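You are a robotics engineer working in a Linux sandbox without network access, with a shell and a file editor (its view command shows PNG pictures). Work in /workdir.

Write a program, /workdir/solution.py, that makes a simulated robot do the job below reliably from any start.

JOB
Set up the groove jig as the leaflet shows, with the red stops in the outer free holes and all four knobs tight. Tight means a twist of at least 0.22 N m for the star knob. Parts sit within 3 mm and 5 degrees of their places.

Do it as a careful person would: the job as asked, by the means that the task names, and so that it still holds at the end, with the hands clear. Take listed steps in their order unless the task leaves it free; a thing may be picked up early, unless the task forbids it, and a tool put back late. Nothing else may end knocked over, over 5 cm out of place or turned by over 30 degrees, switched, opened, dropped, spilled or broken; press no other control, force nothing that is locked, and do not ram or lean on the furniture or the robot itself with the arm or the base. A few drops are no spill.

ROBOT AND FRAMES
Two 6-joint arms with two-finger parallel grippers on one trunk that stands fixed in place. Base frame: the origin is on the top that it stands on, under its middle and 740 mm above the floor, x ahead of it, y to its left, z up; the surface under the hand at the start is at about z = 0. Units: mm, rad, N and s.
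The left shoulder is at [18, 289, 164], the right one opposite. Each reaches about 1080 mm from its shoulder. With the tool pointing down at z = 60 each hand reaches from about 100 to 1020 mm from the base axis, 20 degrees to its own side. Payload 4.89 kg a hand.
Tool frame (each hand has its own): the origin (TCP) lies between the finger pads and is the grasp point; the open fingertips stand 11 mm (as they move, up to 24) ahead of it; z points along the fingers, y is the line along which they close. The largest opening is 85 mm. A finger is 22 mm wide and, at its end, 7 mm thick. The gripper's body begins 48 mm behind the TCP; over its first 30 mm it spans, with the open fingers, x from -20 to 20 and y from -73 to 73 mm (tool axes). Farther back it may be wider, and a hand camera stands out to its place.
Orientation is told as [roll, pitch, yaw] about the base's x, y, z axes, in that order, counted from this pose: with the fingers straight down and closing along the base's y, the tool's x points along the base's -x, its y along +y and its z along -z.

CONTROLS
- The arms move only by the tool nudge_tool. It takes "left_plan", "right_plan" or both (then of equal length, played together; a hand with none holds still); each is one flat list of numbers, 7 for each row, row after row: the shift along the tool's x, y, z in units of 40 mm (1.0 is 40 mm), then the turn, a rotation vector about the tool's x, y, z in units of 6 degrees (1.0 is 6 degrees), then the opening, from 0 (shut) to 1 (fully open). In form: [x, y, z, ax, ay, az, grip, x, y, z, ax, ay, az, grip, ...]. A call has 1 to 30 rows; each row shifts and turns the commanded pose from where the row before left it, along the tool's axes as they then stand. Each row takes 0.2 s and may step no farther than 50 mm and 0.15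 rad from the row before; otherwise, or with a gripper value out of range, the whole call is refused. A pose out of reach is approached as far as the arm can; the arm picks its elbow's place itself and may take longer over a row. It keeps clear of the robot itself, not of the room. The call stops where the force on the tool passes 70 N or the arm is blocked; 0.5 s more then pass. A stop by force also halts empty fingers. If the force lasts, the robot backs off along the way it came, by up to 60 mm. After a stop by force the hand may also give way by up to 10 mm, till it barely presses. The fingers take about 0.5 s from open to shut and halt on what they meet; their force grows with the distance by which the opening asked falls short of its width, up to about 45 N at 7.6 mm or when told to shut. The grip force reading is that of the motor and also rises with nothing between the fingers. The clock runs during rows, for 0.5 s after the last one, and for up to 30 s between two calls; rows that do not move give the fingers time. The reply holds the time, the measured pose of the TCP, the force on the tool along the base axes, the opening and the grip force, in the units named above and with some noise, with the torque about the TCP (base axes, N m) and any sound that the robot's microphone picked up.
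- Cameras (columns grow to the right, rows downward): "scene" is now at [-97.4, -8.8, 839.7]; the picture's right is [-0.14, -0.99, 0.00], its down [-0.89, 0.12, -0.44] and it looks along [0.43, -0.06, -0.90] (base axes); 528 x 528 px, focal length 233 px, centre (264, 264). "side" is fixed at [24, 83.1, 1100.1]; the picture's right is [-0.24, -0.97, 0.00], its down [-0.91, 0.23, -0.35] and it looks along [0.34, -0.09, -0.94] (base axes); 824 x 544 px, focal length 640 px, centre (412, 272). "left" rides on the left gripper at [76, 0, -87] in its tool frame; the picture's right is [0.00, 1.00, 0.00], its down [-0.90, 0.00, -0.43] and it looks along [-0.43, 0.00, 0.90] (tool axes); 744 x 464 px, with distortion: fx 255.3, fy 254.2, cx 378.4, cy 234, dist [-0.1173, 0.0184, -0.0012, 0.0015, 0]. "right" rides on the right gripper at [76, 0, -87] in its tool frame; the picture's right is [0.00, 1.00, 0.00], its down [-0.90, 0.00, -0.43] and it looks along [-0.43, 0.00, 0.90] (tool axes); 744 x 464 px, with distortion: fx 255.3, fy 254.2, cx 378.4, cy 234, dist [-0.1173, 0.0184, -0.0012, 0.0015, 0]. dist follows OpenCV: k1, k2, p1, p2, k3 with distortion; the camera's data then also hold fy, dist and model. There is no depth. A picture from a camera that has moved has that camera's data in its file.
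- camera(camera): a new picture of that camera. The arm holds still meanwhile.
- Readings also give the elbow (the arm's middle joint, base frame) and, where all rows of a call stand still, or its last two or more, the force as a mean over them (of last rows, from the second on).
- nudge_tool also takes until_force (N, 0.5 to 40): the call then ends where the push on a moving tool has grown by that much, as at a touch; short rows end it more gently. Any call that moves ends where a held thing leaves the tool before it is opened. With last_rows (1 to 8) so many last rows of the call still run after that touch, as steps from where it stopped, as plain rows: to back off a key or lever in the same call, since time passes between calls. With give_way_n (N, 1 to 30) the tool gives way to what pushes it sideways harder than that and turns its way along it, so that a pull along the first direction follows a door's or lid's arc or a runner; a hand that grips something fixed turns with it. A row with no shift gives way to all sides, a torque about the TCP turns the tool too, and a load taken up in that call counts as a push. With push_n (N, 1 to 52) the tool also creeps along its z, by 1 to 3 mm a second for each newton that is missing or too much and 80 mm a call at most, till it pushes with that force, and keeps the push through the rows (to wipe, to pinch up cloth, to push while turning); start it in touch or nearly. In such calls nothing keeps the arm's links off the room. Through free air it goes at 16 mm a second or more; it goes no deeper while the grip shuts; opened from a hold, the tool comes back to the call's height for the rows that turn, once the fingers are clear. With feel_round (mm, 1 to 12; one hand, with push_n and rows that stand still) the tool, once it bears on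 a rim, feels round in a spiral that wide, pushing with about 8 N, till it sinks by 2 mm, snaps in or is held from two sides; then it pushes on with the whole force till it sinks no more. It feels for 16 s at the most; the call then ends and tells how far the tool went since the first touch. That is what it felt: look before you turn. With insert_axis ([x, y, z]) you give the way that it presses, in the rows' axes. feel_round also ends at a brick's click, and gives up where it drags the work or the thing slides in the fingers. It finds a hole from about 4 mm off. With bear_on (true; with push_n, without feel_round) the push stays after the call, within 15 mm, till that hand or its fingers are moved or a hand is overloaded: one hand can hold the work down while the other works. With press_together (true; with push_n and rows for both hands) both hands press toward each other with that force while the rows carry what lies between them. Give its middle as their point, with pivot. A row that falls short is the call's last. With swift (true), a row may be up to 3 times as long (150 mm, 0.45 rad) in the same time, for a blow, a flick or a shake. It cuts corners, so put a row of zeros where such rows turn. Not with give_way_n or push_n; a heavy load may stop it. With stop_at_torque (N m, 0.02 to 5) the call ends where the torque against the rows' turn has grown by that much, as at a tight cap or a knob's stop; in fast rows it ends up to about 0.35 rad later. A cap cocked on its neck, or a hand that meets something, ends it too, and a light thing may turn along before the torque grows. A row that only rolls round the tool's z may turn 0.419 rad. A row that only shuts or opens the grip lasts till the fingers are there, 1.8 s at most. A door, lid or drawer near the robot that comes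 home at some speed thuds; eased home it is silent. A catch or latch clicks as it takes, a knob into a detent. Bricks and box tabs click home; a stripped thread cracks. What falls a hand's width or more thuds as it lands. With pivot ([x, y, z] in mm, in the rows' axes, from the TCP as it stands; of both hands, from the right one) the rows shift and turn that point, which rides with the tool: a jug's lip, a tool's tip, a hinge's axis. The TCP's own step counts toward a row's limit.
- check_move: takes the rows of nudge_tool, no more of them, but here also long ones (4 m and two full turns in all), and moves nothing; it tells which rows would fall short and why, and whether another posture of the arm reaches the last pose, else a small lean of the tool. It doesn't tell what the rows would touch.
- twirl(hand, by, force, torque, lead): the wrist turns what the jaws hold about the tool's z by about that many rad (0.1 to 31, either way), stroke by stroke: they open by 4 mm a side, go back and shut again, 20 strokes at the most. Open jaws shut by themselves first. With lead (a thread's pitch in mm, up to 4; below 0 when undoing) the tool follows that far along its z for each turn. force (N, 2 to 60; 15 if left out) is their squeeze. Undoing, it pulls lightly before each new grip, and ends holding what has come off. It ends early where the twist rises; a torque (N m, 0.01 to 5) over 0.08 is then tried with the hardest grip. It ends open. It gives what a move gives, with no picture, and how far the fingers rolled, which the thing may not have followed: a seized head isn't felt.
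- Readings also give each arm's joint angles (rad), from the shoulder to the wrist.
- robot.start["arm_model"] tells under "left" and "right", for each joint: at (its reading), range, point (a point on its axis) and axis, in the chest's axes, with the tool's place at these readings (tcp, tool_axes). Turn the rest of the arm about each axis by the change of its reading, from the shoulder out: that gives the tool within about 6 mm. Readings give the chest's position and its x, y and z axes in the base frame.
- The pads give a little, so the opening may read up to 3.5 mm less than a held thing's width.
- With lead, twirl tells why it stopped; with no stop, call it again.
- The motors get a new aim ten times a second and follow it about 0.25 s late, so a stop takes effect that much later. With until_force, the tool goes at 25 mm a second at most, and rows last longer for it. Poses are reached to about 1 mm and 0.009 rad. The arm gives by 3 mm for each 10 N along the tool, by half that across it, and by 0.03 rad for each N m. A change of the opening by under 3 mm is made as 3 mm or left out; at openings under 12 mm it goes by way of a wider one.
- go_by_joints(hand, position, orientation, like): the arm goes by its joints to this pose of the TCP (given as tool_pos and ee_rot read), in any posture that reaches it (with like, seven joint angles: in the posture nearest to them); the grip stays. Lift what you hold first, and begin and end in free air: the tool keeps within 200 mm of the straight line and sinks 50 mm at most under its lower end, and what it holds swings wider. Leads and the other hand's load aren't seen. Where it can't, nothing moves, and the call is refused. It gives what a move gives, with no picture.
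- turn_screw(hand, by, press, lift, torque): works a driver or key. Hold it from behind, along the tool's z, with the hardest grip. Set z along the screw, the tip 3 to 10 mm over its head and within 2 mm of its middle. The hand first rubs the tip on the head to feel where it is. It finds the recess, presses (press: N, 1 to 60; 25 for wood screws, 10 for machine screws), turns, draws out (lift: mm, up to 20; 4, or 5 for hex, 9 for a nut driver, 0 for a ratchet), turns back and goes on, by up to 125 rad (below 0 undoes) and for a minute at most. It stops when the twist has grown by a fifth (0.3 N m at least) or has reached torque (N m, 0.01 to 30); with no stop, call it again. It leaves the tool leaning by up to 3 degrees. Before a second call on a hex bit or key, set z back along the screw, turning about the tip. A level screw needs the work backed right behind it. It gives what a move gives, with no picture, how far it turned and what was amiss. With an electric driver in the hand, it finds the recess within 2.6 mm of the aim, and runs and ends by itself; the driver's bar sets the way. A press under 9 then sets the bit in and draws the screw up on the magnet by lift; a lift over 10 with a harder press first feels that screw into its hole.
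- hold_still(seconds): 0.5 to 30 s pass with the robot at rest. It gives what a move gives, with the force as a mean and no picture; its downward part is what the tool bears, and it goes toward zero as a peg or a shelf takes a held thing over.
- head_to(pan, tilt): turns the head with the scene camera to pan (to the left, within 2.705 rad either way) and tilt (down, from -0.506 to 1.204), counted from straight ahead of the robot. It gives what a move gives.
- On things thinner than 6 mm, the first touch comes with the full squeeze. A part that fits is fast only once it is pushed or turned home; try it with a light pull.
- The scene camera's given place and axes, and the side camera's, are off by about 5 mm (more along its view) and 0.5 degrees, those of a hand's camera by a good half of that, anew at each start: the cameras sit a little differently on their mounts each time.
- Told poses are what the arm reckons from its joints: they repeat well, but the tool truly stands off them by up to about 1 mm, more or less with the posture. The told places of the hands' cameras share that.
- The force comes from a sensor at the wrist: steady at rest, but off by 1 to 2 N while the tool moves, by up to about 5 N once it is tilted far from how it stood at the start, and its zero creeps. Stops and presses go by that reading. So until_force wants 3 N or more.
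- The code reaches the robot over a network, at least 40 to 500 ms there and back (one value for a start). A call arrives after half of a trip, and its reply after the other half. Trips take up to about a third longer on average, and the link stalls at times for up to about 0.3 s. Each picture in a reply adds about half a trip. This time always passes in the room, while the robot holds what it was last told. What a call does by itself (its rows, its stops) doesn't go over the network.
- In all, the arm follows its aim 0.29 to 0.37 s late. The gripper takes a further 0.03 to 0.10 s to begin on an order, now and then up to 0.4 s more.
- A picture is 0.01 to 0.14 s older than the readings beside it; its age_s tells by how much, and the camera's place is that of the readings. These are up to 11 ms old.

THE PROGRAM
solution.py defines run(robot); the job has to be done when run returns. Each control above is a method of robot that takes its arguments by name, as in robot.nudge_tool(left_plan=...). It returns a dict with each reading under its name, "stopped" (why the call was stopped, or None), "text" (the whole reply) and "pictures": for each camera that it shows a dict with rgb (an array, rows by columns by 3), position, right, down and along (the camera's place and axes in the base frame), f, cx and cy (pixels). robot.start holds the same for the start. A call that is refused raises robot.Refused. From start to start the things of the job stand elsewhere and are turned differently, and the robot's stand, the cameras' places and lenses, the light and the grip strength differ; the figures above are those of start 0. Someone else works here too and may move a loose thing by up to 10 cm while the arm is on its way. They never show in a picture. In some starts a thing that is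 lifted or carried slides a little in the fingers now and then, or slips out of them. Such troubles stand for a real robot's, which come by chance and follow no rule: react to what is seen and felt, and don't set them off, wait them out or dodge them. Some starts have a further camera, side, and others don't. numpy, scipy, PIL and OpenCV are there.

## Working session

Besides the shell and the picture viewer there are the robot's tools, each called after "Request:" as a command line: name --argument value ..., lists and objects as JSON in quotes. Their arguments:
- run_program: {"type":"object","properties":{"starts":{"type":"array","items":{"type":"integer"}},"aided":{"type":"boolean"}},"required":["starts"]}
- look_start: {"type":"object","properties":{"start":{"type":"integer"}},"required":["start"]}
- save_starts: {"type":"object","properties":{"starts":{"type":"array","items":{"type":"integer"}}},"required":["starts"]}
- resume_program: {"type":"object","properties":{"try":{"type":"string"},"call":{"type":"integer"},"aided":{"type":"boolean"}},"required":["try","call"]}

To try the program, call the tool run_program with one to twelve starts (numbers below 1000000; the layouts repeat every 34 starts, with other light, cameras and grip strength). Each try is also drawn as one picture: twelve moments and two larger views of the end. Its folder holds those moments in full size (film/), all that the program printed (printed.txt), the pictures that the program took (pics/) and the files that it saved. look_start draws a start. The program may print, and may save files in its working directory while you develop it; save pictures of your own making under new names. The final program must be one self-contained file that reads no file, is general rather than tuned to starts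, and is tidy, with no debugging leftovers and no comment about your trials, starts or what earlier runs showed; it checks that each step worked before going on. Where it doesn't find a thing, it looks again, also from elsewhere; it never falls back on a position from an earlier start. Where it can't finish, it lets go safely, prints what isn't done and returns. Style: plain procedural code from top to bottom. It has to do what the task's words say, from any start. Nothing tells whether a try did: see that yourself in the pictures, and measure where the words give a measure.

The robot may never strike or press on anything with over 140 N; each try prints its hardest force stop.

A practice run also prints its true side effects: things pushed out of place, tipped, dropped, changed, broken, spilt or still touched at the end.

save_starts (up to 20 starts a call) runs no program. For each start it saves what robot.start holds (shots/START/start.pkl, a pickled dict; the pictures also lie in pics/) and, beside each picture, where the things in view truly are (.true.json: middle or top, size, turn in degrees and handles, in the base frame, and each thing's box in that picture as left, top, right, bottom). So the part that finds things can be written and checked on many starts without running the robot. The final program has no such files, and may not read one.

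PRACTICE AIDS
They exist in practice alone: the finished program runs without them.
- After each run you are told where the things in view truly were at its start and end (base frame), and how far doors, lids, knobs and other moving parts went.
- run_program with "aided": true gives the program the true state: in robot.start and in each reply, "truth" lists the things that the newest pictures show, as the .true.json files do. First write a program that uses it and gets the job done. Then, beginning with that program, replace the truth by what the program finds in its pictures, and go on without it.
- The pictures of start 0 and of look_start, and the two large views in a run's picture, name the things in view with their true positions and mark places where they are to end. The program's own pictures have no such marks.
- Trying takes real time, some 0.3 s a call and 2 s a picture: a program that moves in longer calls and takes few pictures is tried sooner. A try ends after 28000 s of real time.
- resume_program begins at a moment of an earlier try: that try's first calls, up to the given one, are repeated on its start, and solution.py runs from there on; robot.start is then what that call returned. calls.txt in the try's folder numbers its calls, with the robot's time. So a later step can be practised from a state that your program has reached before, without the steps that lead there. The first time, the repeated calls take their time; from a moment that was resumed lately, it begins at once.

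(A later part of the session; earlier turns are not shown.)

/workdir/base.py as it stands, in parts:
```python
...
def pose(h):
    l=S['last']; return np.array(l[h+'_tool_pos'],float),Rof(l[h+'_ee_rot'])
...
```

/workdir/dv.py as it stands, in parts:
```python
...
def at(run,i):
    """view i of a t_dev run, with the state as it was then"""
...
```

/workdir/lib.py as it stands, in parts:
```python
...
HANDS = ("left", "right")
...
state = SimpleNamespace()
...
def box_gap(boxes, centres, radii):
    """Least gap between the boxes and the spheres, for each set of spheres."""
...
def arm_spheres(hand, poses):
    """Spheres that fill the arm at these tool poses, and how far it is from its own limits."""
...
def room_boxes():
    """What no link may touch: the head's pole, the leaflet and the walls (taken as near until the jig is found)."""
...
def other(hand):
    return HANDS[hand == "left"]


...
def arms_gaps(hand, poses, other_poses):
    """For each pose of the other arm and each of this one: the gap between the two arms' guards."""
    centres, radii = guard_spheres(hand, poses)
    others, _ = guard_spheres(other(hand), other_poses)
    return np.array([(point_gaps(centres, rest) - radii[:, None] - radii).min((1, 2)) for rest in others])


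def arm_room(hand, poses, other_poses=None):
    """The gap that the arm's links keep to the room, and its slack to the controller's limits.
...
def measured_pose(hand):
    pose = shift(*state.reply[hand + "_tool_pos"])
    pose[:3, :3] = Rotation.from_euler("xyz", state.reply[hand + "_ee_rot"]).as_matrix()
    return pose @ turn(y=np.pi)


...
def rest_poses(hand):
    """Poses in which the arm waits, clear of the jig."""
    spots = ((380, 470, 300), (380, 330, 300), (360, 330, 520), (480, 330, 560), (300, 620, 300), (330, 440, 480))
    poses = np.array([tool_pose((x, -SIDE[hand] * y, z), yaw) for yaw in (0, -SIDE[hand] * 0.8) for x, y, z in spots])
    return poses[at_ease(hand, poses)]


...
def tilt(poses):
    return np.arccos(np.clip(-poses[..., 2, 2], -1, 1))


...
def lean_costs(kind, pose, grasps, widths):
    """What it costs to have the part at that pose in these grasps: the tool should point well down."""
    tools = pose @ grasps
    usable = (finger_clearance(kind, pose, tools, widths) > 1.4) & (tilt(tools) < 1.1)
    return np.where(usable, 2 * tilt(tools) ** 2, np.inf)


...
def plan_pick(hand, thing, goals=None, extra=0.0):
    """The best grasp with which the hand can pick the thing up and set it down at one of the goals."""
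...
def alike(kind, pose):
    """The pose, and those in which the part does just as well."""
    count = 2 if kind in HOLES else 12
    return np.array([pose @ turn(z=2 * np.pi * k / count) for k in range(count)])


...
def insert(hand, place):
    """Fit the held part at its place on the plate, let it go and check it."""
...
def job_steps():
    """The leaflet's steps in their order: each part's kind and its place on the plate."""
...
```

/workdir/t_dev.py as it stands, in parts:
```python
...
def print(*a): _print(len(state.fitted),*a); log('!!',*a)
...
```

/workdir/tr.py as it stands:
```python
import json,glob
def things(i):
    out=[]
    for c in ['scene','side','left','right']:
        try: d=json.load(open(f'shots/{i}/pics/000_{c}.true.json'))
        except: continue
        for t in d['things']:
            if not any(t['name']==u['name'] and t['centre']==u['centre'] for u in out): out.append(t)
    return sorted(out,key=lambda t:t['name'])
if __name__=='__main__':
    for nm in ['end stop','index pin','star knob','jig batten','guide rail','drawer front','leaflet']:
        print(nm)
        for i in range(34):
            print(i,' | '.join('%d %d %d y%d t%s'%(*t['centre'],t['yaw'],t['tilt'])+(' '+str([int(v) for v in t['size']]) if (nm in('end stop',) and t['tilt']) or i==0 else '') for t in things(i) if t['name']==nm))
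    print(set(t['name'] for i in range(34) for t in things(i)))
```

```bash
cd /workdir && cat src/i_handle.py src/j_job.py
```

```text
# ---------------------------------------------------------------- picking up and setting down

def relocate(thing, views):
    """Find a loose part again in new pictures; forget it where it is no longer thereabouts."""
    kind, screens = thing.kind, screens_for(thing)
    pose, share, count = settle(views, kind, thing.pose, screens)
    agreement = colour_match([screened(view, screens) for view in views], [likeness(view, kind) for view in views],
                             kind, pose[None])[1][0]
    found = Thing(kind, pose, share) if count >= 20 and agreement > 0.55 else None
    if found is None or share < 0.75:
        afresh = detect(views, kind, middle(kind, thing.pose), 220, thing)
        found = afresh if afresh and (found is None or afresh.share > share + 0.03) else found
    if found is None or found.share < LEAST_SHARE[kind]:
        state.loose.remove(thing)
    else:
        thing.pose, thing.share = found.pose, found.share


def nearest_alike(kind, pose, wanted):
    """The same part, named so that its frame is closest to the wanted one."""
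    count = {"pin": 360, "knob": 6}.get(kind, 2)
    spins = np.zeros((count, 6))
    spins[:, 5] = np.arange(count) * 2 * np.pi / count
    poses = pose @ changes(spins)
    return poses[np.einsum("ij,nij->n", wanted[:3, :3], poses[:, :3, :3]).argmax()]


def holds(hand):
    width = state.held[hand].width
    return width - 5 < measured_opening(hand) < width + 4


def check_hold(hand):
    if not holds(hand):
        raise Setback(f"the {state.held[hand].kind} slipped out of the {hand} hand")


def wrench(hand):
    return np.r_[state.reply[hand + "_wrist_force"], state.reply[hand + "_wrist_torque"]]


def close_on(hand, thing, tool, width):
    """Move in from near by and shut the fingers on the part. Returns whether it is held."""
    back, opening = state.aim[hand], state.grip[hand]
    stopped = move_straight(hand, tool, step=4, until_force=10)
    if not stopped and width - 5 < set_grip(hand, 0) < width + 4:
        log('  grasp', measured_opening(hand), (measured_pose(hand) - tool)[:3, 3].round(1), state.reply[hand + '_wrist_force'])
        state.held[hand], thing.width = thing, width
        thing.in_hand = inverse(measured_pose(hand)) @ thing.pose
        thing.in_hand[1, 3] -= middle(thing.kind, thing.in_hand)[1]
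        return True
    log('  NO GRASP', stopped, measured_opening(hand), (measured_pose(hand) - tool)[:3, 3].round(1))
    set_grip(hand, opening)
    move_straight(hand, back, step=10)
    return False


def pick_up(pick):
    """Go to the part, look at it once more, grasp it and lift it."""
    hand, thing, planned = pick.hand, pick.thing, pick.thing.pose
    set_grip(hand, pick.width + 2 * pick.gap)
    if not travel(hand, shift(z=PICK_RISE) @ planned @ pick.grasp):
        state.failed.append((hand, planned @ pick.grasp, 1.5))
        raise Setback(f"the {hand} hand found no way to the {thing.kind}")
    views = two_views(hand)
    state.search_at = middle(thing.kind, planned)
    relocate(thing, views)
    refresh(views)
    thing.pose = nearest_alike(thing.kind, thing.pose, planned)
    tool = thing.pose @ pick.grasp
    log('pick', thing.kind, hand, planned[:3, 3].round(), round(thing.share, 2), (thing.pose - planned)[:3, 3].round(1), round(angle_between(thing.pose, planned), 3), 'tilt', round(float(tilt(tool)), 2), 'cost', round(pick.cost, 2))
    if thing not in state.loose or distance(thing.pose, planned) > 8 or angle_between(thing.pose, planned) > 0.15 or (
            hand_room(tool[None], pick.width, pick.gap, room_boxes() + bench_boxes(thing))[0] < 0):
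        state.failed.append((hand, planned @ pick.grasp, 0.3))
        raise Setback(f"the {thing.kind} does not lie as it was thought to")
    move_straight(hand, shift(z=PICK_RISE - 8) @ tool)
    if not close_on(hand, thing, tool, pick.width):
        state.failed.append((hand, tool, 0.7))
        raise Setback(f"the {hand} hand got no grip on the {thing.kind}")
    state.loose.remove(thing)
    move_straight(hand, shift(z=PICK_RISE) @ tool, step=10)
    check_hold(hand)


def measure_held(hand, view, doubt=False):
    """Find how the held part lies in the fingers: it may have slid or tipped between the pads."""
    held = state.held[hand]

    def fit(start, reaches=(8, 5, 3, 2.5)):
        def place(values, _=None):
            return view.tool @ nudged(np.eye(4), values) @ start

        spread = (2, 1, 2, 0.01, 0.04, 0.03 if held.kind == "knob" else 0.01)
        values, share, count = fit_edges([view], held.kind, place, spread, reaches)
        return share * (count >= 15), nudged(np.eye(4), values) @ start

    def merit(found):
        slide = found[1] @ inverse(held.in_hand)
        return found[0] - 0.012 * distance(slide, np.eye(4)) - 0.6 * angle_between(slide, np.eye(4))

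    fits = [fit(held.in_hand)]
    if fits[0][0] < (0.85 if doubt else 0.45):
        slid = [fit(shift(x, 0, z) @ turn(y=pitch) @ held.in_hand)
                for x, z, pitch in product((0, -4, 4, -9, 9), (0, -4, 4), (0, -0.1, 0.1))]
        fits += [fit(in_hand, (3, 2.5)) for _, in_hand in sorted(slid, key=merit)[-5:]]
    share, in_hand = max(fits, key=lambda found: merit(found) + 0.13 * (found is fits[0]))
    d = in_hand @ inverse(held.in_hand); log('  held', round(share, 2), round(fits[0][0], 2), d[:3, 3].round(2), Rotation.from_matrix(d[:3, :3]).as_rotvec().round(3))
    if share > 0.4:
        held.in_hand = in_hand


def plate_seen(view):
    """Where this picture shows the plate, which takes out the arm's small error in this posture."""
    held = state.held[view.hand]
    screens = leaflet_boxes() + [thing_box(thing.kind, thing.pose, 2) for thing in state.loose + state.fitted]
    if held:
        screens.append(thing_box(held.kind, view.tool @ held.in_hand, 2))
    pose, share, count = fit_pose([view], "plate", state.plate, (0.7, 0.7, 0.4, 0, 0, 0.002), (3, 2.5, 2), screens)
    log('  plate', round(share, 2), count, (pose - state.plate)[:3, 3].round(2), round(1e3 * (yaw_of(pose) - yaw_of(state.plate)), 1))
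    return pose if count >= 20 and share > 0.5 else state.plate


def carry_to(hand, places, hover):
    """Carry the held part to above the one of the places that suits the arm best. Returns its index."""
    held = state.held[hand]
    tools = places @ inverse(held.in_hand)
    costs = (placing_costs(hand, held.kind, tools, measured_opening(hand)) + 2 * tilt(tools) ** 2
             + 0.05 * np.abs(wrist_roll(hand, tools) - wrist_roll(hand, state.aim[hand]))
             + np.linalg.norm(tools[:, :3, 3] - state.aim[hand][:3, 3], axis=1) / 400)
    for index in np.argsort(costs)[:3]:
        for height in (hover + 25, hover + 6):
            arrived = np.isfinite(costs[index]) and travel(hand, shift(z=height) @ tools[index])
            check_hold(hand)
            if arrived:
                return index
    raise Setback(f"the {hand} hand found no way with the {held.kind}")


def let_go(hand):
    set_grip(hand, measured_opening(hand) + 2 * RELEASE_GAP + 2)
    state.held[hand] = None
    move_straight(hand, shift(z=PICK_RISE) @ state.aim[hand], step=12)


def put_down(hand):
    """Lower the held part till it touches and let it go; where it is lost, that is the place to look first."""
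    held = state.held[hand]
    if holds(hand):
        move_straight(hand, shift(z=-state.aim[hand][2, 3]) @ state.aim[hand], step=2, until_force=5)
    held.pose = measured_pose(hand) @ held.in_hand
    state.search_at = middle(held.kind, held.pose)
    if holds(hand):
        flat = rested(held.kind, held.pose)
        log('  put down', middle(held.kind, held.pose).round(1), flat is not None)
        held.pose = held.pose if flat is None else flat
        state.loose.append(held)
    let_go(hand)


def put_aside(hand, rests):
    """Set the held part down on the bench at one of these poses."""
    rest = rests[carry_to(hand, rests, 0)]
    measure_held(hand, take_view(hand))
    move_straight(hand, shift(z=14) @ rest @ inverse(state.held[hand].in_hand), step=5, until_force=8)
    put_down(hand)


def drag(plan):
    """Press the fingertips on the part and slide it over the bench."""
    hand, thing = plan.hand, plan.thing
    set_grip(hand, plan.opening)
    if not travel(hand, shift(z=30) @ plan.tool):
        raise Setback(f"the {hand} hand found no way to the {thing.kind}")
    log('drag', thing.kind, hand, plan.tool[:3, 3].round(), plan.way[:3, 3].round(), round(float(tilt(plan.tool)), 2))
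    if move_straight(hand, shift(z=-6) @ plan.tool, step=2.5, until_force=6):
        move_straight(hand, shift(z=-5) @ state.aim[hand])
        move_straight(hand, plan.way @ state.aim[hand], step=5, until_force=30)
        log('  dragged', wrench(hand), (measured_pose(hand) - plan.tool)[:3, 3].round(1))
        thing.pose = shift(*(measured_pose(hand) - plan.tool)[:2, 3]) @ thing.pose
    move_straight(hand, shift(z=PICK_RISE) @ state.aim[hand], step=12)
    state.search_at = middle(thing.kind, thing.pose)
    relocate(thing, two_views(hand))


def hand_over(giver, take, meetings):
    """Pass the held part to the other hand, which takes it by another grasp."""
    held, taker = state.held[giver], take.hand
    measure_held(giver, take_view(giver))
    set_grip(taker, take.width + 24)
    for meeting in meetings[:4]:
        arrived = travel(giver, meeting @ inverse(held.in_hand))
        check_hold(giver)
        if arrived and travel(taker, meeting @ take.grasp @ shift(z=-PICK_RISE)):
            break
    else:
        raise Setback("the hands found no way to meet")
    measure_held(giver, take_view(giver))
    held.pose = measured_pose(giver) @ held.in_hand
    pose, share, count = fit_pose([take_view(taker)], held.kind, held.pose, (2, 2, 2, 0.02, 0.02, 0.02))
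    log('  offered', round(share, 2), count, (pose - held.pose)[:3, 3].round(1), round(angle_between(pose, held.pose), 3))
    if share > 0.5 and count >= 20:
        held.pose = pose
    width = held.width
    move_straight(taker, held.pose @ take.grasp @ shift(z=8 - PICK_RISE))
    if not close_on(taker, held, held.pose @ take.grasp, take.width):
        raise Setback(f"the {taker} hand could not take the {held.kind} over")
    set_grip(giver, width + 24)
    state.held[giver] = None
    move_straight(giver, state.aim[giver] @ shift(z=-PICK_RISE - 15), step=12)
    check_hold(taker)


def empty_hands():
    """Put down whatever a hand still holds: on a free spot, or else where it is."""
    for hand in HANDS:
        if held := state.held[hand]:
            try:
                check_hold(hand)
                held.pose = measured_pose(hand) @ held.in_hand
                put_aside(hand, free_rests(held)[:200])
            except Setback:
                put_down(hand)


# ---------------------------------------------------------------- fitting a part to the jig

def front_offset(view, plate, place):
    """How far the drawer front's hole stands aside from the pin's place."""
    front = next(thing for thing in state.fitted if thing.kind == "front")
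    screens = screens_for(front) + [thing_box("pin", view.tool @ state.held[view.hand].in_hand, 2)]
    pose, share, count = fit_pose([view], "front", front.pose, (3, 3, 0.3, 0, 0, 0.02), screens=screens)
    if share > 0.6 and count >= 20:
        front.pose = pose
    hole = apply(front.pose, [(x, 0, 0) for x in HOLES["front"]]) - (plate @ place)[:3, 3]
    log('  front', round(share, 2), count, hole[np.linalg.norm(hole, axis=1).argmin()].round(2))
    return hole[np.linalg.norm(hole, axis=1).argmin()] * (1, 1, 0)


def line_up(hand, place, attempt):
    """Bring the held part just over its place by sight.

    One picture tells least about the part's distance from the camera and a pin's lean, so later attempts vary that.
    Returns the tool's pose when the part is seated, and by how much it has to stand aside to enter.
    """
    held = state.held[hand]
    unsure = np.cross((0, 1, 0), held.in_hand[:3, 2]) if held.kind == "pin" else unit(CAMERA_AT)
    for _ in range(4):
        view = take_view(hand)
        check_hold(hand)
        measure_held(hand, view, doubt=attempt > 0)
        plate = plate_seen(view)
        tool = plate @ place @ inverse(shift(*NEARER[attempt] * unsure) @ held.in_hand)
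        askew = tilt(tool) > 0.06 or np.linalg.norm(apply(held.in_hand, (0, 0, KNOB_HUB))[:2]) > 2
        if (held.kind == "knob" and askew) or hand_room(
                tool[None], measured_opening(hand), 0, room_boxes() + bench_boxes())[0] < -1:
            raise Setback(f"the {held.kind} has slid in the fingers")
        aside = front_offset(view, plate, place) if held.kind == "pin" else np.zeros(3)
        hover = shift(*aside + HOVER[held.kind] * UP) @ tool
        move_straight(hand, hover, step=5, until_force=15)
        if distance(view.tool, hover) < 9 and angle_between(view.tool, hover) < 0.02:
            break
    return tool, aside


def lower(hand, pose):
    """Go slowly down to the pose, circling a little if the part catches. Returns whether it is free there."""
    before = wrench(hand)
    circling = [shift(x, y) @ pose for x, y in circle(1.5, 10)]
    for poses in (straight(state.aim[hand], pose, 2.5, 0.01), circling):
        stopped = follow(hand, [*poses, pose, pose, pose], until_force=25)
        push = wrench(hand) - before
        log('  lower', stopped and stopped[:20], (measured_pose(hand) - pose)[:3, 3].round(1), push.round(2))
        if not stopped and push[2] < 3.5 and np.linalg.norm(push[3:5]) < 0.22:
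            return True
        if stopped:
            break
    return False


def push_home(hand, tool, aside):
    """Lower the held part through its entry down to its seat. Returns whether it got there."""
    kind = state.held[hand].kind
    entered = shift(z=ENTRY[kind] - 5.5) @ tool
    if not lower(hand, shift(*aside) @ entered):
        return False
    if kind == "pin":
        move_straight(hand, shift(z=-5) @ entered, step=2.5)
        if not lower(hand, shift(z=4) @ tool):
            return False
    elif kind != "stop":
        move_straight(hand, shift(z=4) @ tool, step=4, until_force=20)
    stopped = move_straight(hand, shift(z=-7) @ tool, step=1.5, until_force=10)
    log('  seat', stopped and stopped[:20], (measured_pose(hand) - tool)[:3, 3].round(1), wrench(hand))
    return bool(stopped) and measured_pose(hand)[2, 3] - tool[2, 3] < 3.5


def set_on_stud(hand, tool):
    """Lower the held knob till it meets the thread. Returns whether the stud has gone into its hub."""
    stopped = move_straight(hand, shift(z=1) @ tool, step=1.2, until_force=5)
    log('  stud', stopped and stopped[:20], (measured_pose(hand) - tool)[:3, 3].round(1), wrench(hand))
    return bool(stopped) and measured_pose(hand)[2, 3] - tool[2, 3] < ENTRY["knob"] - 1.5


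def twirl(hand, direction):
    """Turn the knob between the fingers till the wrist feels a reason to stop. Returns that and the turn."""
    rolled = 0.0
    for _ in range(5):
        state.reply = state.robot.twirl(hand=hand, by=31.0 * direction, force=20.0, lead=THREAD_PITCH * direction,
                                        torque=KNOB_TORQUE * (1 if direction > 0 else 2))
        state.aim[hand], state.grip[hand] = measured_pose(hand), measured_opening(hand)
        rolled += abs(state.reply["fingers rolled"])
        log('  twirl', state.reply["stopped"], state.reply["fingers rolled"], state.aim[hand][:3, 3].round(1))
        if state.reply["stopped"]:
            break
    return state.reply["stopped"] or "", rolled


def screw_on(hand):
    """Run the knob down its stud and tighten it; where it binds early, take it off again."""
    why, rolled = twirl(hand, 1)
    if "torque asked for" not in why or rolled * THREAD_PITCH / (2 * np.pi) < 4.5:
        twirl(hand, -1)
        set_grip(hand, 0)
        move_straight(hand, shift(z=HOVER["knob"]) @ state.aim[hand], step=2, until_force=15)
        raise Misfit("the knob did not run down its stud")


def sits_right(views, thing, place):
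    """Whether the pictures show the part in its place; its pose is noted as it is seen."""
    kind, pose = thing.kind, plate_seen(views[-1]) @ place
    spread = (2, 2, 4, 0.01, 0.01, 0.01) if kind in HOLES else (1, 1, 4, 0, 0, 0.2)
    fits = [fit_pose(views, kind, pose @ turn(z=k * np.pi / 12), spread, screens=screens_for())
            for k in range(4 if kind == "knob" else 1)]
    thing.pose, share, count = max(fits, key=lambda fit: fit[1])
    ends = [(x * SIZE[kind][0] / 2 * (kind in HOLES), 0, 0) for x in (-1, 1)]
    miss = np.linalg.norm(apply(thing.pose, ends) - apply(pose, ends), axis=1)
    log('  seated', round(share, 2), count, (thing.pose - pose)[:3, 3].round(2), miss.round(1))
    return share > max(LEAST_SHARE[kind], 0.6) and count >= 15 and miss.max() < 2.8


def confirm(hand, thing, place):
    """Check by sight that the part sits in its place, from farther off if need be."""
    state.search_at = (state.plate @ place)[:3, 3]
    if not (sits_right(two_views(hand), thing, place) or (
            go_over(hand, state.search_at, 200) and sits_right(two_views(hand), thing, place))):
        raise Misfit(f"the {thing.kind} does not sit in its place")
    state.fitted.append(thing)


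def insert(hand, place):
    """Fit the held part at its place on the plate, let it go and check it."""
    held, places = state.held[hand], alike(state.held[hand].kind, place)
    place = places[carry_to(hand, state.plate @ places, HOVER[held.kind])]
    for attempt in range(len(NEARER)):
        tool, aside = line_up(hand, place, attempt)
        if set_on_stud(hand, tool) if held.kind == "knob" else push_home(hand, tool, aside):
            break
        check_hold(hand)
        move_straight(hand, shift(z=HOVER[held.kind] + tool[2, 3] - state.aim[hand][2, 3]) @ state.aim[hand], step=5)
    else:
        raise Misfit(f"the {held.kind} does not go in")
    if held.kind == "knob":
        screw_on(hand)
        dev_torque(hand)
    let_go(hand)
    confirm(hand, held, place)


# ---------------------------------------------------------------- the job

def job_steps():
    """The leaflet's steps in their order: each part's kind and its place on the plate."""
    plate, batten, front, rail = (SIZE[kind][2] for kind in ("plate", "batten", "front", "rail"))
    across = np.pi / 2
    return ([("batten", flat_pose(0, y, plate, 0)) for y in (150, -150)]
            + [("front", flat_pose(0, 0, plate, across))]
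            + [("pin", flat_pose(x, y, plate + front - PIN_SHAFT, 0)) for x, y in PIN_HOLES]
            + [("rail", flat_pose(x, 0, plate + batten, across)) for x in (PEG_PITCH, -PEG_PITCH)]
            + [("knob", flat_pose(x, y, plate + batten + rail, 0)) for x, y in STUDS]
            + [("stop", flat_pose(0, y, plate + batten + rail, 0)) for y in (92, -92)])


def look_closely(spot, height):
    """Two pictures of a spot, by whichever hand gets over it; none where neither does."""
    for hand in sorted(HANDS, key=lambda hand: SIDE[hand] * spot[1]):
        if go_over(hand, (*spot[:2], 0), height):
            return two_views(hand)
    return []


def search(kind):
    """Look from one place after another until no part of this kind is missing."""
    x, y = state.plate[:2, 3]
    spots = [state.search_at, (x, y), *survey_spots("right"), *survey_spots("left"),
             *product((x + 210, x, 130), np.arange(y - 520, y + 600, 280))]
    for height, spot in product((280, 200), spots):
        known = list(state.loose)
        if views := look_closely(spot, height):
            refresh(views)
        for thing in [thing for thing in state.loose if thing not in known and thing.kind == kind]:
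            if views := look_closely(middle(kind, thing.pose), 190):
                relocate(thing, views)
        if missing(kind) <= 0:
            return


def relay(plan):
    pick, rest = plan
    pick_up(pick)
    put_aside(pick.hand, alike(pick.thing.kind, rest))


def inspect_jig():
    """Look for parts that lie about on the jig, even if they are thought to be elsewhere."""
    if views := look_closely(state.plate[:3, 3], 280):
        refresh(views)
        for kind in NEEDED:
            if sum(thing.kind == kind for thing in state.fitted) < NEEDED[kind]:
                note(detect(views, kind, state.plate[:3, 3], 220))


def clear_jig(kind):
    """Move loose parts of other kinds off the jig."""
    for thing in list(state.loose):
        if thing.kind != kind and thing in state.loose and on_jig(thing) and (plan := plan_relay(thing)):
            relay(plan)


def fetch(kind, goals):
    """Get a part of this kind into a hand so that it can be fitted at one of the goals. Returns that hand."""
    for attempt in range(5):
        if missing(kind) > 0:
            search(kind)
        things = [thing for thing in state.loose if thing.kind == kind]
        if not things:
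            raise Failure(f"no {kind} was found")
        things = [thing for thing in things if not lies_under(thing)] or things
        things = [thing for thing in things if on_jig(thing)] or things
        picks = [pick for thing in things if (pick := best_pick(thing, goals, fitting_costs(kind)))]
        if picks:
            pick = min(picks, key=lambda pick: pick.cost)
            pick_up(pick)
            return pick.hand
        thing = things[state.random.integers(len(things))]
        if plan := plan_relay(thing, goals):
            relay(plan)
        elif plan := plan_handover(thing, goals):
            pick, take, meetings = plan
            pick_up(pick)
            hand_over(pick.hand, take, meetings)
            return take.hand
        elif attempt % 2 and (plan := plan_drag(thing)):
            drag(plan)
        else:
            state.loose.remove(thing)
            state.search_at = middle(kind, thing.pose)
    raise Setback(f"no way was found to take hold of a {kind}")


def do_step(kind, place):
    for _ in range(14):
        try:
            clear_jig(kind)
            insert(fetch(kind, alike(kind, state.plate @ place)), place)
            return
        except Setback as setback:
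            print(f"Trying again: {setback}.")
            empty_hands()
            if isinstance(setback, Misfit):
                inspect_jig()
    raise Failure(f"the {kind} could not be fitted")


def begin(robot):
    state.robot, state.reply = robot, robot.start
    state.shoulder = {hand: np.array([60.0, -420 * SIDE[hand], 164]) for hand in HANDS}
    state.aim = {hand: measured_pose(hand) for hand in HANDS}
    state.grip = {hand: measured_opening(hand) for hand in HANDS}
    state.held = {hand: None for hand in HANDS}
    state.mount = {hand: np.eye(4) for hand in HANDS}
    state.bench_colours = {hand: [] for hand in HANDS}
    state.plate, state.leaflet, state.search_at = None, None, np.array([300.0, 0, 0])
    state.loose, state.fitted, state.failed = [], [], []
    state.shapes, state.grasps = make_shapes(), {kind: make_grasps(kind) for kind in NEEDED}
    state.random = np.random.default_rng(0)


def withdraw():
    """Take both hands away from the jig."""
    for hand in HANDS:
        any(travel(hand, pose) for pose in rest_poses(hand))


def run(robot):
    begin(robot)
    steps = job_steps()
    try:
        survey()
        for kind, place in steps:
            do_step(kind, place)
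        print("The jig is set up, with all four knobs tight.")
    except (Failure, robot.Refused) as failure:
        empty_hands()
        left = ", ".join(kind for kind, _ in steps[len(state.fitted):])
        print(f"Stopped: {failure}. Not fitted: {left}.")
    withdraw()
```

```bash
cd /workdir && cat sim.py; cat dv.py; cat lg.py; head -c 2500 runs/022_start257/log.txt 2>/dev/null || ls runs/022_start257
```

```text
from dv import *
import time,sys
def layout(n):
    setup(); state.plate=shift(*PL[str(n)]); T=tr.things(n)
    lf=[t for t in T if t['name']=='leaflet'][0]; state.leaflet=flat_pose(*lf['centre'][:2],0,np.radians(lf['yaw']+90))
    for k,c,t in truth(n):
        y=np.radians(t['yaw']+90*(k in('batten','stop')))
        P=flat_pose(c[0],c[1],round(c[2]-SIZE[k][2]/2) if k!='batten' else 0,y)
        if k=='stop':
            P=flat_pose(c[0],c[1],c[2]-4,y)
            if n==4 and c[2]<20: P=flat_pose(c[0],c[1],16,y)@turn(x=np.pi)
            if c[2]<10: P=flat_pose(c[0],c[1],9,y)@turn(x=np.pi/2)@shift(z=-3.5)
        if k=='pin' and c[2]!=29: P=flat_pose(*c,y+np.pi/2)@turn(y=np.pi/2)@shift(z=-29)
        state.loose.append(Thing(k,P))
    if n==28: state.loose.append(Thing('pin',shift(68,-317)))
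    if n==7: state.loose.append(Thing('pin',shift(313,-506)))
lib.can_reach=lambda h,t: arm_spheres(h,t[None])[2][0]>-5
def desc(p):
    a=np.degrees(tilt(p.thing.pose@p.grasp)); return '%s%s%.1f%s'%(p.thing.kind[0],p.hand[0].upper(),p.cost,'/%d'%round(a) if a>3 else '')
if __name__=='__main__':
  for n in (map(int,sys.argv[1:]) if sys.argv[1:] else range(34)):
    layout(n); out=[]; t0=time.time()
    for t in state.loose:
        if box_gap([jig_zone()],middle(t.kind,t.pose)[None],0)<0:
            r=plan_relay(t); out.append('clear:'+(desc(r[0]) if r else 'NO')); t.pose=r[1]
    for k,P in job_steps():
        goals=alike(k,state.plate@P); ts=[t for t in state.loose if t.kind==k]
        for a in range(2):
            best=[p for t in ts if (p:=best_pick(t,goals,fitting_costs(k)))]
            if best or not ts: break
            t=ts[0]; t1=time.time(); r=plan_relay(t,goals)
            if not r: out.append('%s:NO%s'%(k,middle(k,t.pose).round())); state.loose.remove(t); break
            out.append('relay(%s>%d,%d;%ds)'%(desc(r[0]),*r[1][:2,3],time.time()-t1)); t.pose=r[1]
        if best:
            p=min(best,key=lambda p:p.cost); state.loose.remove(p.thing)
            if '/' in desc(p) or p.cost>.7: out.append(desc(p))
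        state.fitted.append(Thing(k,state.plate@P))
    print(n,' '.join(out),round(time.time()-t0),flush=True)
import pickle,glob,json,os,cv2,numpy as np,re
import lib
from lib import *
PL=json.load(open('/workdir/plates.json'))
GR={k:make_grasps(k) for k in NEEDED}
def setup():
    state.shoulder = {h: np.array([60,-420*SIDE[h],164.]) for h in HANDS}
    state.grip = {h: 85. for h in HANDS}; state.held = {h: None for h in HANDS}
    state.mount = {h: np.eye(4) for h in HANDS}
    state.bench_colours={h:[] for h in HANDS}
    state.plate = state.leaflet = None; state.loose, state.fitted = [], []
    state.shapes=make_shapes(); state.grasps=GR; state.failed=[]
    state.random = np.random.default_rng(0)
def views(d):
    setup(); out=[]
    for tag,h,pic,rep in pickle.load(open(d+'/data.pkl','rb')):
        state.reply=rep; v=make_view(h,pic); v.tag=tag; v.reply=rep; out.append(v)
    return out
def sets(): return sorted((os.path.dirname(f) for f in glob.glob('/workdir/runs/*/data.pkl')),key=lambda d:(num(d)%34,num(d)))
def num(d): return int(d.split('start')[-1])
def sheet(ims,cols,name='a',sc=1):
    ims=[cv2.resize(i,None,fx=sc,fy=sc,interpolation=cv2.INTER_AREA if sc<1 else cv2.INTER_CUBIC) if sc!=1 else i for i in ims]
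    H=max(i.shape[0] for i in ims);W=max(i.shape[1] for i in ims)
    ims=[cv2.copyMakeBorder(i,0,H-i.shape[0],0,W-i.shape[1],0) for i in ims]
    while len(ims)%cols: ims.append(np.zeros_like(ims[0]))
    cv2.imwrite('/workdir/pics/'+name+'.png',np.vstack([np.hstack(ims[k:k+cols]) for k in range(0,len(ims),cols)]))
def bgr(v): return v.picture['rgb'][:,:,::-1].copy()

def draw(v,kind,pose,im=None,sc=1,col=(0,255,0),screens=()):
    if im is None: im=cv2.resize(bgr(v),None,fx=sc,fy=sc,interpolation=cv2.INTER_CUBIC)
    p,t=seen_edges(v,kind,pose,screens)
    for u,w,_ in project(v,apply(pose,p)):
        cv2.circle(im,(int(((u+.5)*sc-.5)*16),int(((w+.5)*sc-.5)*16)),16,col,-1,cv2.LINE_AA,4)
    return im
def crop(v,kind,pose,sc=3,half=60,draw_it=True):
    im=draw(v,kind,pose,sc=sc) if draw_it else cv2.resize(bgr(v),None,fx=sc,fy=sc,interpolation=cv2.INTER_CUBIC)
    u,w,_=project(v,middle(kind,pose))
    return cv2.getRectSubPix(im,(2*half*sc,2*half*sc),(float(np.clip(u,0,743))*sc,float(np.clip(w,0,463))*sc))
import tr
KN={'end stop':'stop','index pin':'pin','star knob':'knob','jig batten':'batten','guide rail':'rail','drawer front':'front'}
def truth(n):
    os.chdir('/workdir'); out=[]
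    for t in tr.things(n%34):
        if t['name'] in KN:
            k=KN[t['name']]; out.append((k,np.array(t['centre']),t))
    return out
def calibrated(d):
    V=views(d); P=shift(*PL[str(num(d)%34)]); state.plate=P
    lf=[t for t in tr.things(num(d)%34) if t['name']=='leaflet'][0]
    state.leaflet=flat_pose(*lf['centre'][:2],0,np.radians(lf['yaw']+90))
    for h in HANDS:
        vs=[v for v in V if v.hand==h and v.tag=='cal']
        def place(x,v): return v.told@inverse(nudged(np.eye(4),x))@inverse(v.told)@P@flat_pose(x[6],x[7],0,x[8])
        x,sh,n=fit_edges(vs,'plate',place,[3,3,5,.01,.01,.01,1,1,.002],(12,10,6,4,2.5,2.5))
        assert sh>.8
        state.mount[h]=nudged(np.eye(4),x)
    return V
def load2(d):
    setup(); thaw(pickle.load(open(d+'/state.pkl','rb'))); out=[]
    for tag,h,pic,rep in pickle.load(open(d+'/data2.pkl','rb')):
        state.reply=rep; v=make_view(h,pic); v.tag=tag; v.reply=rep; out.append(v)
    return out
def sets2(run='011'): return sorted(glob.glob('/workdir/runs/%s_start*'%run),key=num)

def thaw(s):
    T=lambda t: Thing(**(t if isinstance(t,dict) else vars(t)))
    vars(state).update(s); state.loose=[T(t) for t in s['loose']]; state.fitted=[T(t) for t in s['fitted']]; state.held={h:t and T(t) for h,t in s['held'].items()}
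lib.log=print
_D={}; _B={}
def at(run,i):
    """view i of a t_dev run, with the state as it was then"""
    d=glob.glob('/workdir/runs/%s'%run)[0]
    if d not in _D: _D[d]=pickle.load(open(d+'/data3.pkl','rb'))
    if d not in _B:
        setup()
        for tag,h,pic,rep,st in _D[d][:13]:
            thaw({k:v for k,v in pickle.loads(st).items() if k!='bench_colours'}); state.reply=rep; make_view(h,pic)
        _B[d]=state.bench_colours
    tag,h,pic,rep,st=_D[d][i]; setup(); thaw(pickle.loads(st)); state.reply=rep
    state.bench_colours={h:list(x) for h,x in _B[d].items()}
    return make_view(h,pic)
def marked(run,i,sc=1,all=True):
    v=at(run,i); im=cv2.resize(bgr(v),None,fx=sc,fy=sc,interpolation=cv2.INTER_CUBIC)
    for t in (state.loose+state.fitted)*all: draw(v,t.kind,t.pose,im,sc)
    t=state.held[v.hand]
    if t and all: draw(v,t.kind,v.tool@t.in_hand,im,sc,(0,255,255))
    cv2.putText(im,'%s %d'%(run[-3:],i),(5,20),0,.6,(0,255,255),2); return im
import sys,re,glob
# lg.py 021_213 from_pattern [n] [drop regex]
L=open(glob.glob('runs/%s/log.txt'%sys.argv[1].replace('_','*'))[0]).read().split('\n')
i=next(k for k,l in enumerate(L) if re.search(sys.argv[2],l)); n=int(sys.argv[3]) if len(sys.argv)>3 else 30
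skip=sys.argv[4] if len(sys.argv)>4 else '^  plate|^  twirl|SOUND|NO WAY.*(dropped|left the)'
out=[]
for l in L[i:]:
    vs=re.findall(r'\[view (\d+)\]',l); l=re.sub(r' ?\[view \d+\]','',l)
    if re.search(skip,l): l=''
    if re.match(r'\w\(',l): l=l.split(' ')[-1]
    l=re.sub(r'(?<=\d)\.(?=[ \]])','',re.sub(r'\s+',' ',l)).replace('[ ','[').replace('Trying again: the ','').replace('; the commanded pose is now the measured one','')
    l=re.sub(r'stopped in row (\d+) \(\w+ hand\): the force on the tool changed.*?tool got',r'force@\1',l)
    if l: out.append(l[:130])
    if vs and out: out[-1]+=' v'+vs[0]+('-'+vs[-1] if len(vs)>1 else '')
print('\n'.join(out[:n]))
  [view 0] [view 1] [view 2] [view 3] [view 4] [view 5] [view 6] [view 7] [view 8] [view 9] [view 10] [view 11] [view 12] [view 13] [view 14] [view 15] [view 16]
b(211,-377,10|1.00|0.98) b(173,144,10|1.00|0.88) f(319,525,9|1.00|0.88) p(264,-194,29|1.00|0.87) p(437,-402,29|1.00|0.77) r(340,373,5|1.00|0.88) r(221,283,5|1.00|0.81) k(337,-233,12|1.00|0.88) k(625,-330,12|1.00|0.75) k(501,-469,12|1.00|0.90) k(345,-359,12|1.00|0.85) s(496,-235,30|1.00|0.88) s(496,-185,30|1.00|0.82)
# 55 batten t=77 real=188 [view 17] [view 18]
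pick batten left [173. 144.   1.] 0.97 [ 0.7 -0.5 -0.9] 0.022 tilt 0.0 cost 0.29
  grasp 36.0 [ 0.6  0.5 -0. ] [-0.2, 0.1, -0.3] [view 19]
  held 0.94 0.94 [ 0.09  0.05 -1.03] [-0.    -0.005  0.004]
  plate 0.99 75 [ 0.36 -0.06 -0.08] -0.2 [view 20]
  held 0.96 0.96 [ 0.56 -0.25  0.82] [ 0.     0.    -0.001]
  plate 0.96 66 [ 0.36 -0.23 -0.01] -0.3
  lower None [0.7 0.5 0.9] [-1.6  -0.1   0.3   0.01  0.13  0.01]
  seat stopped in row 7 (le [0.4 0.1 0.1] [-0.8  -0.3   0.4   0.05 -0.15  0.02] [view 21] [view 22]
  plate 0.95 114 [ 0.31 -0.41 -0.06] -0.3
  seated 0.76 114 [0.71 0.09 0.08] [0.8 0.7]
# 83 batten t=144 real=239
SEARCH batten [view 23] [view 24] [view 25] [view 26]
f(319,525,9|1.00|0.88) p(264,-194,29|1.00|0.87) p(437,-402,29|1.00|0.77) r(340,373,5|1.00|0.88) r(221,283,5|1.00|0.81) k(337,-233,12|1.00|0.88) k(625,-330,12|1.00|0.75) k(501,-469,12|1.00|0.90) k(345,-359,12|1.00|0.85) s(496,-235,30|1.00|0.88) s(496,-185,30|1.00|0.82) b(211,-378,10|1.00|1.00)
SEARCH batten [view 27] [view 28] [view 29] [view 30]
f(319,525,9|1.00|0.88) p(264,-194,29|1.00|0.87) p(437,-402,29|1.00|0.77) r(340,373,5|1.00|0.88) r(221,283,5|1.00|0.81) k(337,-233,12|1.00|0.88) k(625,-330,12|1.00|0.75) k(501,-469,12|1.00|0.90) k(345,-359,12|1.00|0.85) s(496,-235,30|1.00|0.88) s(496,-185,30|1.00|0.82) b(211,-377,9|1.00|1.00)
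SEARCH batten [view 31] [view 32] [view 33] [view 34]
f(319,525,9|1.00|0.88) p(264,-194,29|1.00|0.87) p(437,-402,29|1.00|0.77) r(340,373,5|1.00|0.88) r(221,283,5|1.00|0.81) k(337,-233,12|1.00|0.88) k(625,-330,12|1.00|0.75) k(501,-469,12|1.00|0.90) k(345,-359,12|1.00|0.85) s(496,-235,30|1.00|0.88) s(496,-185,30|1.00|0.82) b(211,-377,9|1.00|1.00)
SEARCH batten [view 35] [view 36] [view 37] [view 38]
f(319,525,9|1.00|0.88) p(264,-194,29|1.00|0.87) p(437,-402,29|1.00|0.77) r(340,373,5|1.00|0.88) r(221,283,5|1.00|0.81) k(337,-233,12|1.00|0.88) k(625,-330,12|1.00|0.75) k(501,-469,12|1.00|0.90) k(345,-359,12|1.00|0.85) s(496,-235,30|1.00|0.88) s(49
```

```bash
cd /workdir && cat > d1.py <<'E'
from dv import *
import time
v=at('022*257',30)
for h in HANDS: pass
state.aim={h:measured_pose(h) for h in HANDS}
lib.can_reach=lambda h,t: arm_spheres(h,t[None])[2][0]>-5
t=[t for t in state.loose if t.kind=='batten'][0]
print(t.pose.round(2), state.plate.round(2), len(state.failed))
P=job_steps()[1][1]; goals=alike('batten',state.plate@P)
state.failed=[]
for h in HANDS:
    p=plan_pick(h,t); print(h,p and (p.cost,tilt(t.pose@p.grasp)))
    p=plan_pick(h,t,goals); print(h,p and (p.cost,tilt(t.pose@p.grasp)))
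g=state.grasps['batten']; tools=t.pose@g.poses
c=g.costs+lean_costs('batten',t.pose,g.poses,g.widths); ok=np.isfinite(c)
gap,sl=arm_room('right',tools[ok]); print(ok.sum(), (gap>5).sum(), (sl>-15).sum(), sl.max())
o=np.argsort(-sl)[:10]; print(np.c_[gap[o],sl[o],np.degrees(tilt(tools[ok][o])),tools[ok][o][:,:3,3]].round(1))
E
python3 d1.py; python3 - <<'E'
import sys; sys.path.insert(0,'/workdir')
from dv import *
v=at('022*257',30)
print([(h,T[:3,3].round(),p) for h,T,p in state.failed][:40], len(state.failed))
E
timeout 500 python3 sim.py 19
```

```text
[[ 4.4000e-01  9.0000e-01  0.0000e+00  2.1074e+02]
 [-9.0000e-01  4.4000e-01 -0.0000e+00 -3.7738e+02]
 [-0.0000e+00  0.0000e+00  1.0000e+00 -1.0000e-02]
 [ 0.0000e+00  0.0000e+00  0.0000e+00  1.0000e+00]] [[  1.    -0.     0.   345.63]
 [  0.     1.     0.    74.17]
 [  0.     0.     1.     0.  ]
 [  0.     0.     0.     1.  ]] 0
left None
left None
right None
right None
792 220 33 21.644672043343263
[[-130.7   21.6   50.   246.5 -449.4   25. ]
 [-132.    21.6   50.   247.1 -450.8   26.2]
 [-152.9   21.6   60.   240.7 -437.9   22.5]
 [-167.6   21.6   60.   248.3 -453.2   22.5]
 [-137.3   13.2   60.   232.8 -421.8   22.5]
 [-117.4    7.6   50.   239.6 -435.6   26.2]
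 [-116.1    6.4   50.   238.9 -434.2   25. ]
 [  -2.2    1.2   50.   174.3 -303.9   26.2]
 [  -2.2    1.2   50.   174.3 -303.9   26.2]
 [ -95.     1.2   40.   245.7 -447.9   29.5]]
[] 0
19 batten:NO[ 211. -378.   10.] pR0.3/10 rL1.2/20 relay(kR1.1/30>473,-372;3s) sR0.8 sR0.8 17
```

```bash
cd /workdir && grep -h -A2 '^drag' runs/02*/log.txt | cut -c1-160 | head -30; cat > d1.py <<'E'
from dv import *
np.set_printoptions(suppress=True,linewidth=150)
v=at('022*257',30)
state.aim={h:measured_pose(h) for h in HANDS}
t=[t for t in state.loose if t.kind=='batten'][0]
g=state.grasps['batten']; tools=t.pose@g.poses
c=g.costs+lean_costs('batten',t.pose,g.poses,g.widths); ok=np.isfinite(c); T=tools[ok]
for h in HANDS:
    centres,radii,slack=arm_spheres(h,T); mv=radii<75
    floor=(centres[:,-25:,2]-radii[-25:]).min(1)-70
    gaps=np.array([box_gap([b],centres[:,mv],radii[mv]) for b in room_boxes()]).T
    ag=arms_gaps(h,T,rest_poses(other(h))).max(0)
    m=np.minimum(np.minimum(floor,gaps.min(1)),np.minimum(slack,ag)); o=np.argsort(-m)[:6]
    print(h); print(np.c_[slack,ag,floor,gaps.clip(max=999),np.degrees(tilt(T)),T[:,:3,3]][o].round())
E
python3 d1.py
```

```text
drag pin left [476.  91.  42.] [-8. 29.  0.] 0.0
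  dragged [ 0.8  -4.2  11.5   0.04 -0.07  0.03] [-6.5 27.8 -1.3] [view 94] [view 95] [view 96] [view 97]
pick pin left [475.  78.   9.] 0.76 [-0.4 -0.4  0. ] 0.008 tilt 0.17 cost 2.17
--
drag pin left [476. 118.  42.] [-8. 29.  0.] 0.0
  dragged [ 0.6  -4.2  11.9   0.03 -0.09  0.03] [-6.2 27.1 -1.2] [view 104] [view 105]
SEARCH pin [view 106] [view 107] [view 108] [view 109]
--
drag pin left [473. 146.  42.] [-22.  82.   0.] 0.0
  dragged [ 0.9  -4.6  12.7   0.03 -0.07  0.02] [-19.1  81.4  -1.4] [view 110] [view 111] [view 112] [view 113]
pick pin left [461. 185.   9.] 0.8 [-1.2  0.3  0. ] 0.003 tilt 0.7 cost 3.21
--
drag pin left [438.  94.  61.] [-15. -26.   0.] 0.3
  dragged [-0.1   1.6   1.4  -0.12 -0.01 -0.03] [-15.7 -25.6  -5.7] [view 97] [view 98] [view 99] [view 100]
pick pin left [476.  90.  26.] 0.65 [-1.2 -1.1  1.6] 0.075 tilt 0.39 cost 2.73
--
drag pin left [433.  91.  60.] [-15. -26.   0.] 0.3
  dragged [ 0.5   1.    1.6  -0.05  0.05 -0.04] [-15.  -25.7  -5. ] [view 105] [view 106] [view 107] [view 108]
pick pin left [473.  86.  27.] 0.59 [-1. -0. -0.] 0.007 tilt 0.39 cost 2.47
--
drag stop left [400. 122.  89.] [ -0. -30.   0.] 0.0
  dragged [-0.6  -0.3   0.4   0.04 -0.1  -0.03] [  0.3 -30.   -1.7] [view 118] [view 119] [view 120] [view 121]
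pick stop left [400. 109.  55.] 0.88 [ 0.1 -0.3 -0.1] 0.023 tilt 0.17 cost 0.86
--
drag pin right [ 322. -376.   43.] [15. 26.  0.] 0.6
  dragged [ 0.3  -0.3   0.2   0.05 -0.02 -0.06] [14.5 26.5 -5.8] [view 78] [view 79]
SEARCH pin [view 80] [view 81] [view 82] [view 83]
--
drag pin right [ 324. -374.   43.] [21. 21.  0.] 0.6
  dragged [ 0.8  -0.4   0.1   0.06  0.04 -0.08] [21.  21.9 -5.8] [view 84] [view 85]
left
[[  22.   -1.   54.  148.    1.  252.  276.  317.   70.    0.  238. -433.   36.]
 [  22.   -1.   52.  148.    1.  251.  276.  317.   70.    0.  238. -433.   34.]
 [  22.   -1.   50.  147.    1.  250.  276.  317.   70.    0.  238. -433.   32.]
 [  22.   -2.   48.  147.    1.  249.  276.  317.   70.    0.  238. -433.   30.]
 [  22.   -2.   46.  147.    1.  248.  276.  317.   70.    0.  238. -433.   28.]
 [  22.   -3.   44.  146.    1.  247.  276.  317.   70.    0.  238. -433.   26.]]
right
[[   1.  271.   -2.   68.   79.  329.  443.  494.   64.   50.  174. -304.   26.]
 [   1.  271.   -2.   68.   79.  329.  443.  494.   64.   50.  174. -304.   26.]
 [   1.  273.   -3.   68.   80.  328.  444.  494.   64.   50.  175. -305.   25.]
 [   1.  273.   -3.   68.   80.  328.  444.  494.   64.   50.  175. -305.   25.]
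 [  -4.  284.   -2.   80.   94.  325.  454.  497.   64.   50.  182. -319.   26.]
 [  -4.  284.   -2.   80.   94.  325.  454.  497.   64.   50.  182. -319.   26.]]
```

```bash
cd /workdir && (timeout 570 python3 sim.py $(seq 0 2 33) > /tmp/s0.txt 2>&1 &  timeout 570 python3 sim.py $(seq 1 2 33) > /tmp/s1.txt 2>&1; wait); sort -n /tmp/s0.txt /tmp/s1.txt | cut -c1-220
```

```text
0 bR0.5/10 bR0.9/10 pR0.3/10 kL1.4 sR0.8 sR0.8 12
1 bR1.2/20 pR1.8/30 rL0.7/10 sR0.8 sR0.8 14
2 bR0.5/10 relay(pR2.6/20>257,-178;0s) pL4.1/40 rL0.9 kL1.1 kL1.3 relay(kR1.4/30>357,-428;1s) kL2.7 relay(kR2.2/40>350,-429;2s) kL2.7 sR0.8 stop:NO[467. 147.   9.] 26
3 bR1.5/20 rL1.3 kR1.0 relay(kR0.1/10>463,-374;3s) relay(kR1.9/30>242,-178;4s) relay(kR1.2/30>454,-374;2s) sR0.8 sR0.8 26
4 fL0.8/10 relay(kR0.1/10>460,-595;2s) sR0.8 stop:NO[ 520. -235.    8.] 29
5 bR4.3/40 fL1.0/10 rL0.7/10 relay(kR0.2/10>370,-460;3s) relay(kR0.5/20>452,-442;3s) sR0.8 sR0.8 20
6 pR0.3/10 rL0.7/10 relay(kR0.5/20>276,-230;2s) relay(kR1.1/30>336,-350;3s) sR0.8 sR0.8 19
7 fL1.0/10 relay(kR1.1/30>289,-245;3s) relay(kR0.5/20>452,-442;2s) sR0.8 sR0.8 18
8 bR1.6/20 pR0.3/10 rL1.3 relay(kR0.8/10>284,-594;1s) relay(kR0.5/20>314,-544;2s) sR0.8 sR0.8 16
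9 bR1.0 relay(kR1.6/30>370,-460;3s) sR0.8 sR0.8 19
10 bR1.0/10 pR0.3/10 relay(kR0.2/10>370,-460;2s) relay(kR0.1/10>476,-431;2s) sR0.8 sR0.8 17
11 bR0.8 relay(kR1.2/30>289,-245;3s) relay(kR0.2/10>404,-392;1s) kL1.8 relay(kR0.2/10>454,-374;3s) sR0.8 sR1.1 21
12 bR0.5/10 fL0.8/10 relay(kR0.5/20>353,-380;2s) relay(kR0.5/20>343,-475;2s) relay(kR0.2/10>604,-425;2s) sR0.8 sR0.8 19
13 bR0.5/10 bR0.8 kR2.0 relay(kR2.9/40>284,-594;1s) sR0.8 sR0.8 14
14 bR1.3/20 pR0.3/10 relay(kR0.6/20>370,-460;2s) relay(kR0.2/10>373,-443;2s) sR0.8 sR0.9 18
15 clear:pR0.3 bR1.4 pR0.3/10 relay(pR0.5>176,97;1s) pL3.2/40 rL0.8 rL0.7/10 relay(kR2.9/40>252,-193;2s) relay(kR2.1/30>348,-342;3s) relay(kR0.6/20>373,-403;1s) kL1.7 sR0.8 sR0.8 22
16 bR0.6/10 bR1.2/20 rL0.7/10 kL1.3 relay(kR0.1/10>402,-528;2s) sR0.8 sR0.8 16
17 bR0.5/10 bR2.4/30 fL2.0/20 kR1.4 sR0.8 sR1.1 16
18 relay(kR1.1/30>289,-245;4s) relay(kR0.2/10>476,-431;2s) relay(kR0.3/10>342,-364;3s) relay(kR1.4/30>327,-331;3s) sR0.8 sR0.8 27
19 batten:NO[ 211. -378.   10.] pR0.3/10 rL1.2/20 relay(kR1.1/30>473,-372;3s) sR0.8 sR0.8 16
20 bR0.5/10 relay(kR0.7/20>379,-413;2s) kL2.3 relay(kR0.1/10>473,-372;3s) sR0.8 sR0.8 19
21 bR1.3 pR0.3/10 pR0.3/10 relay(kR0.1/10>465,-443;2s) relay(kR2.6/40>302,-279;3s) relay(kR0.1/10>604,-425;3s) sR0.8 sR0.8 22
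22 bR0.5/10 fL0.8/10 relay(kR0.8/20>370,-460;2s) relay(kR0.5/20>452,-442;2s) sR0.8 stop:NO[ 427. -184.    9.] 28
23 rL0.9/10 relay(kR0.2/10>463,-374;4s) relay(kR1.1/30>242,-178;4s) relay(kR1.8/30>350,-429;2s) kL2.7 relay(kR0.5/10>307,-272;3s) sR0.8 sR0.8 25
24 bR1.0/10 relay(kR0.5/20>465,-443;2s) sR0.8 sR0.8 16
25 rL0.9/10 relay(kR0.9/20>213,-171;5s) sR0.8 sR0.8 20
26 bR1.0/20 fL1.2/20 relay(kR2.0/30>284,-594;1s) relay(kR0.1/10>541,-579;2s) sR0.8 sR0.8 17
27 bR0.7/10 kL1.3 relay(kR1.1/30>353,-380;3s) relay(kR2.0/30>343,-475;2s) sR0.8 sR0.8 17
28 clear:pR0.3 bR0.5/10 bR0.5/10 pR3.6/40 relay(pR0.6>299,-272;1s) pR3.4/40 rL0.7/10 rL1.5 kL1.4 relay(kR1.1/30>342,-364;3s) relay(kR2.1/30>339,-572;2s) sR0.8 sR0.8 22
29 bR0.5/10 pR0.3/10 rL0.7/10 sR0.8 sR0.8 16
30 kL1.4 sR0.8 sR0.8 16
31 bR0.7 pR0.7/20 rL0.7/10 kL1.6 relay(kR1.1/30>353,-380;2s) relay(kR0.6/20>473,-372;3s) relay(kR2.7/40>252,-193;2s) sR0.8 sR0.8 21
32 bR0.5/10 bR0.7/10 fL0.5/10 kR1.1 relay(kR1.4/30>353,-380;3s) relay(kR0.1/10>591,-542;1s) sR0.8 sR0.8 19
33 bR0.5/10 bR1.8/10 rL0.7/10 sR0.8 sR0.8 20
```

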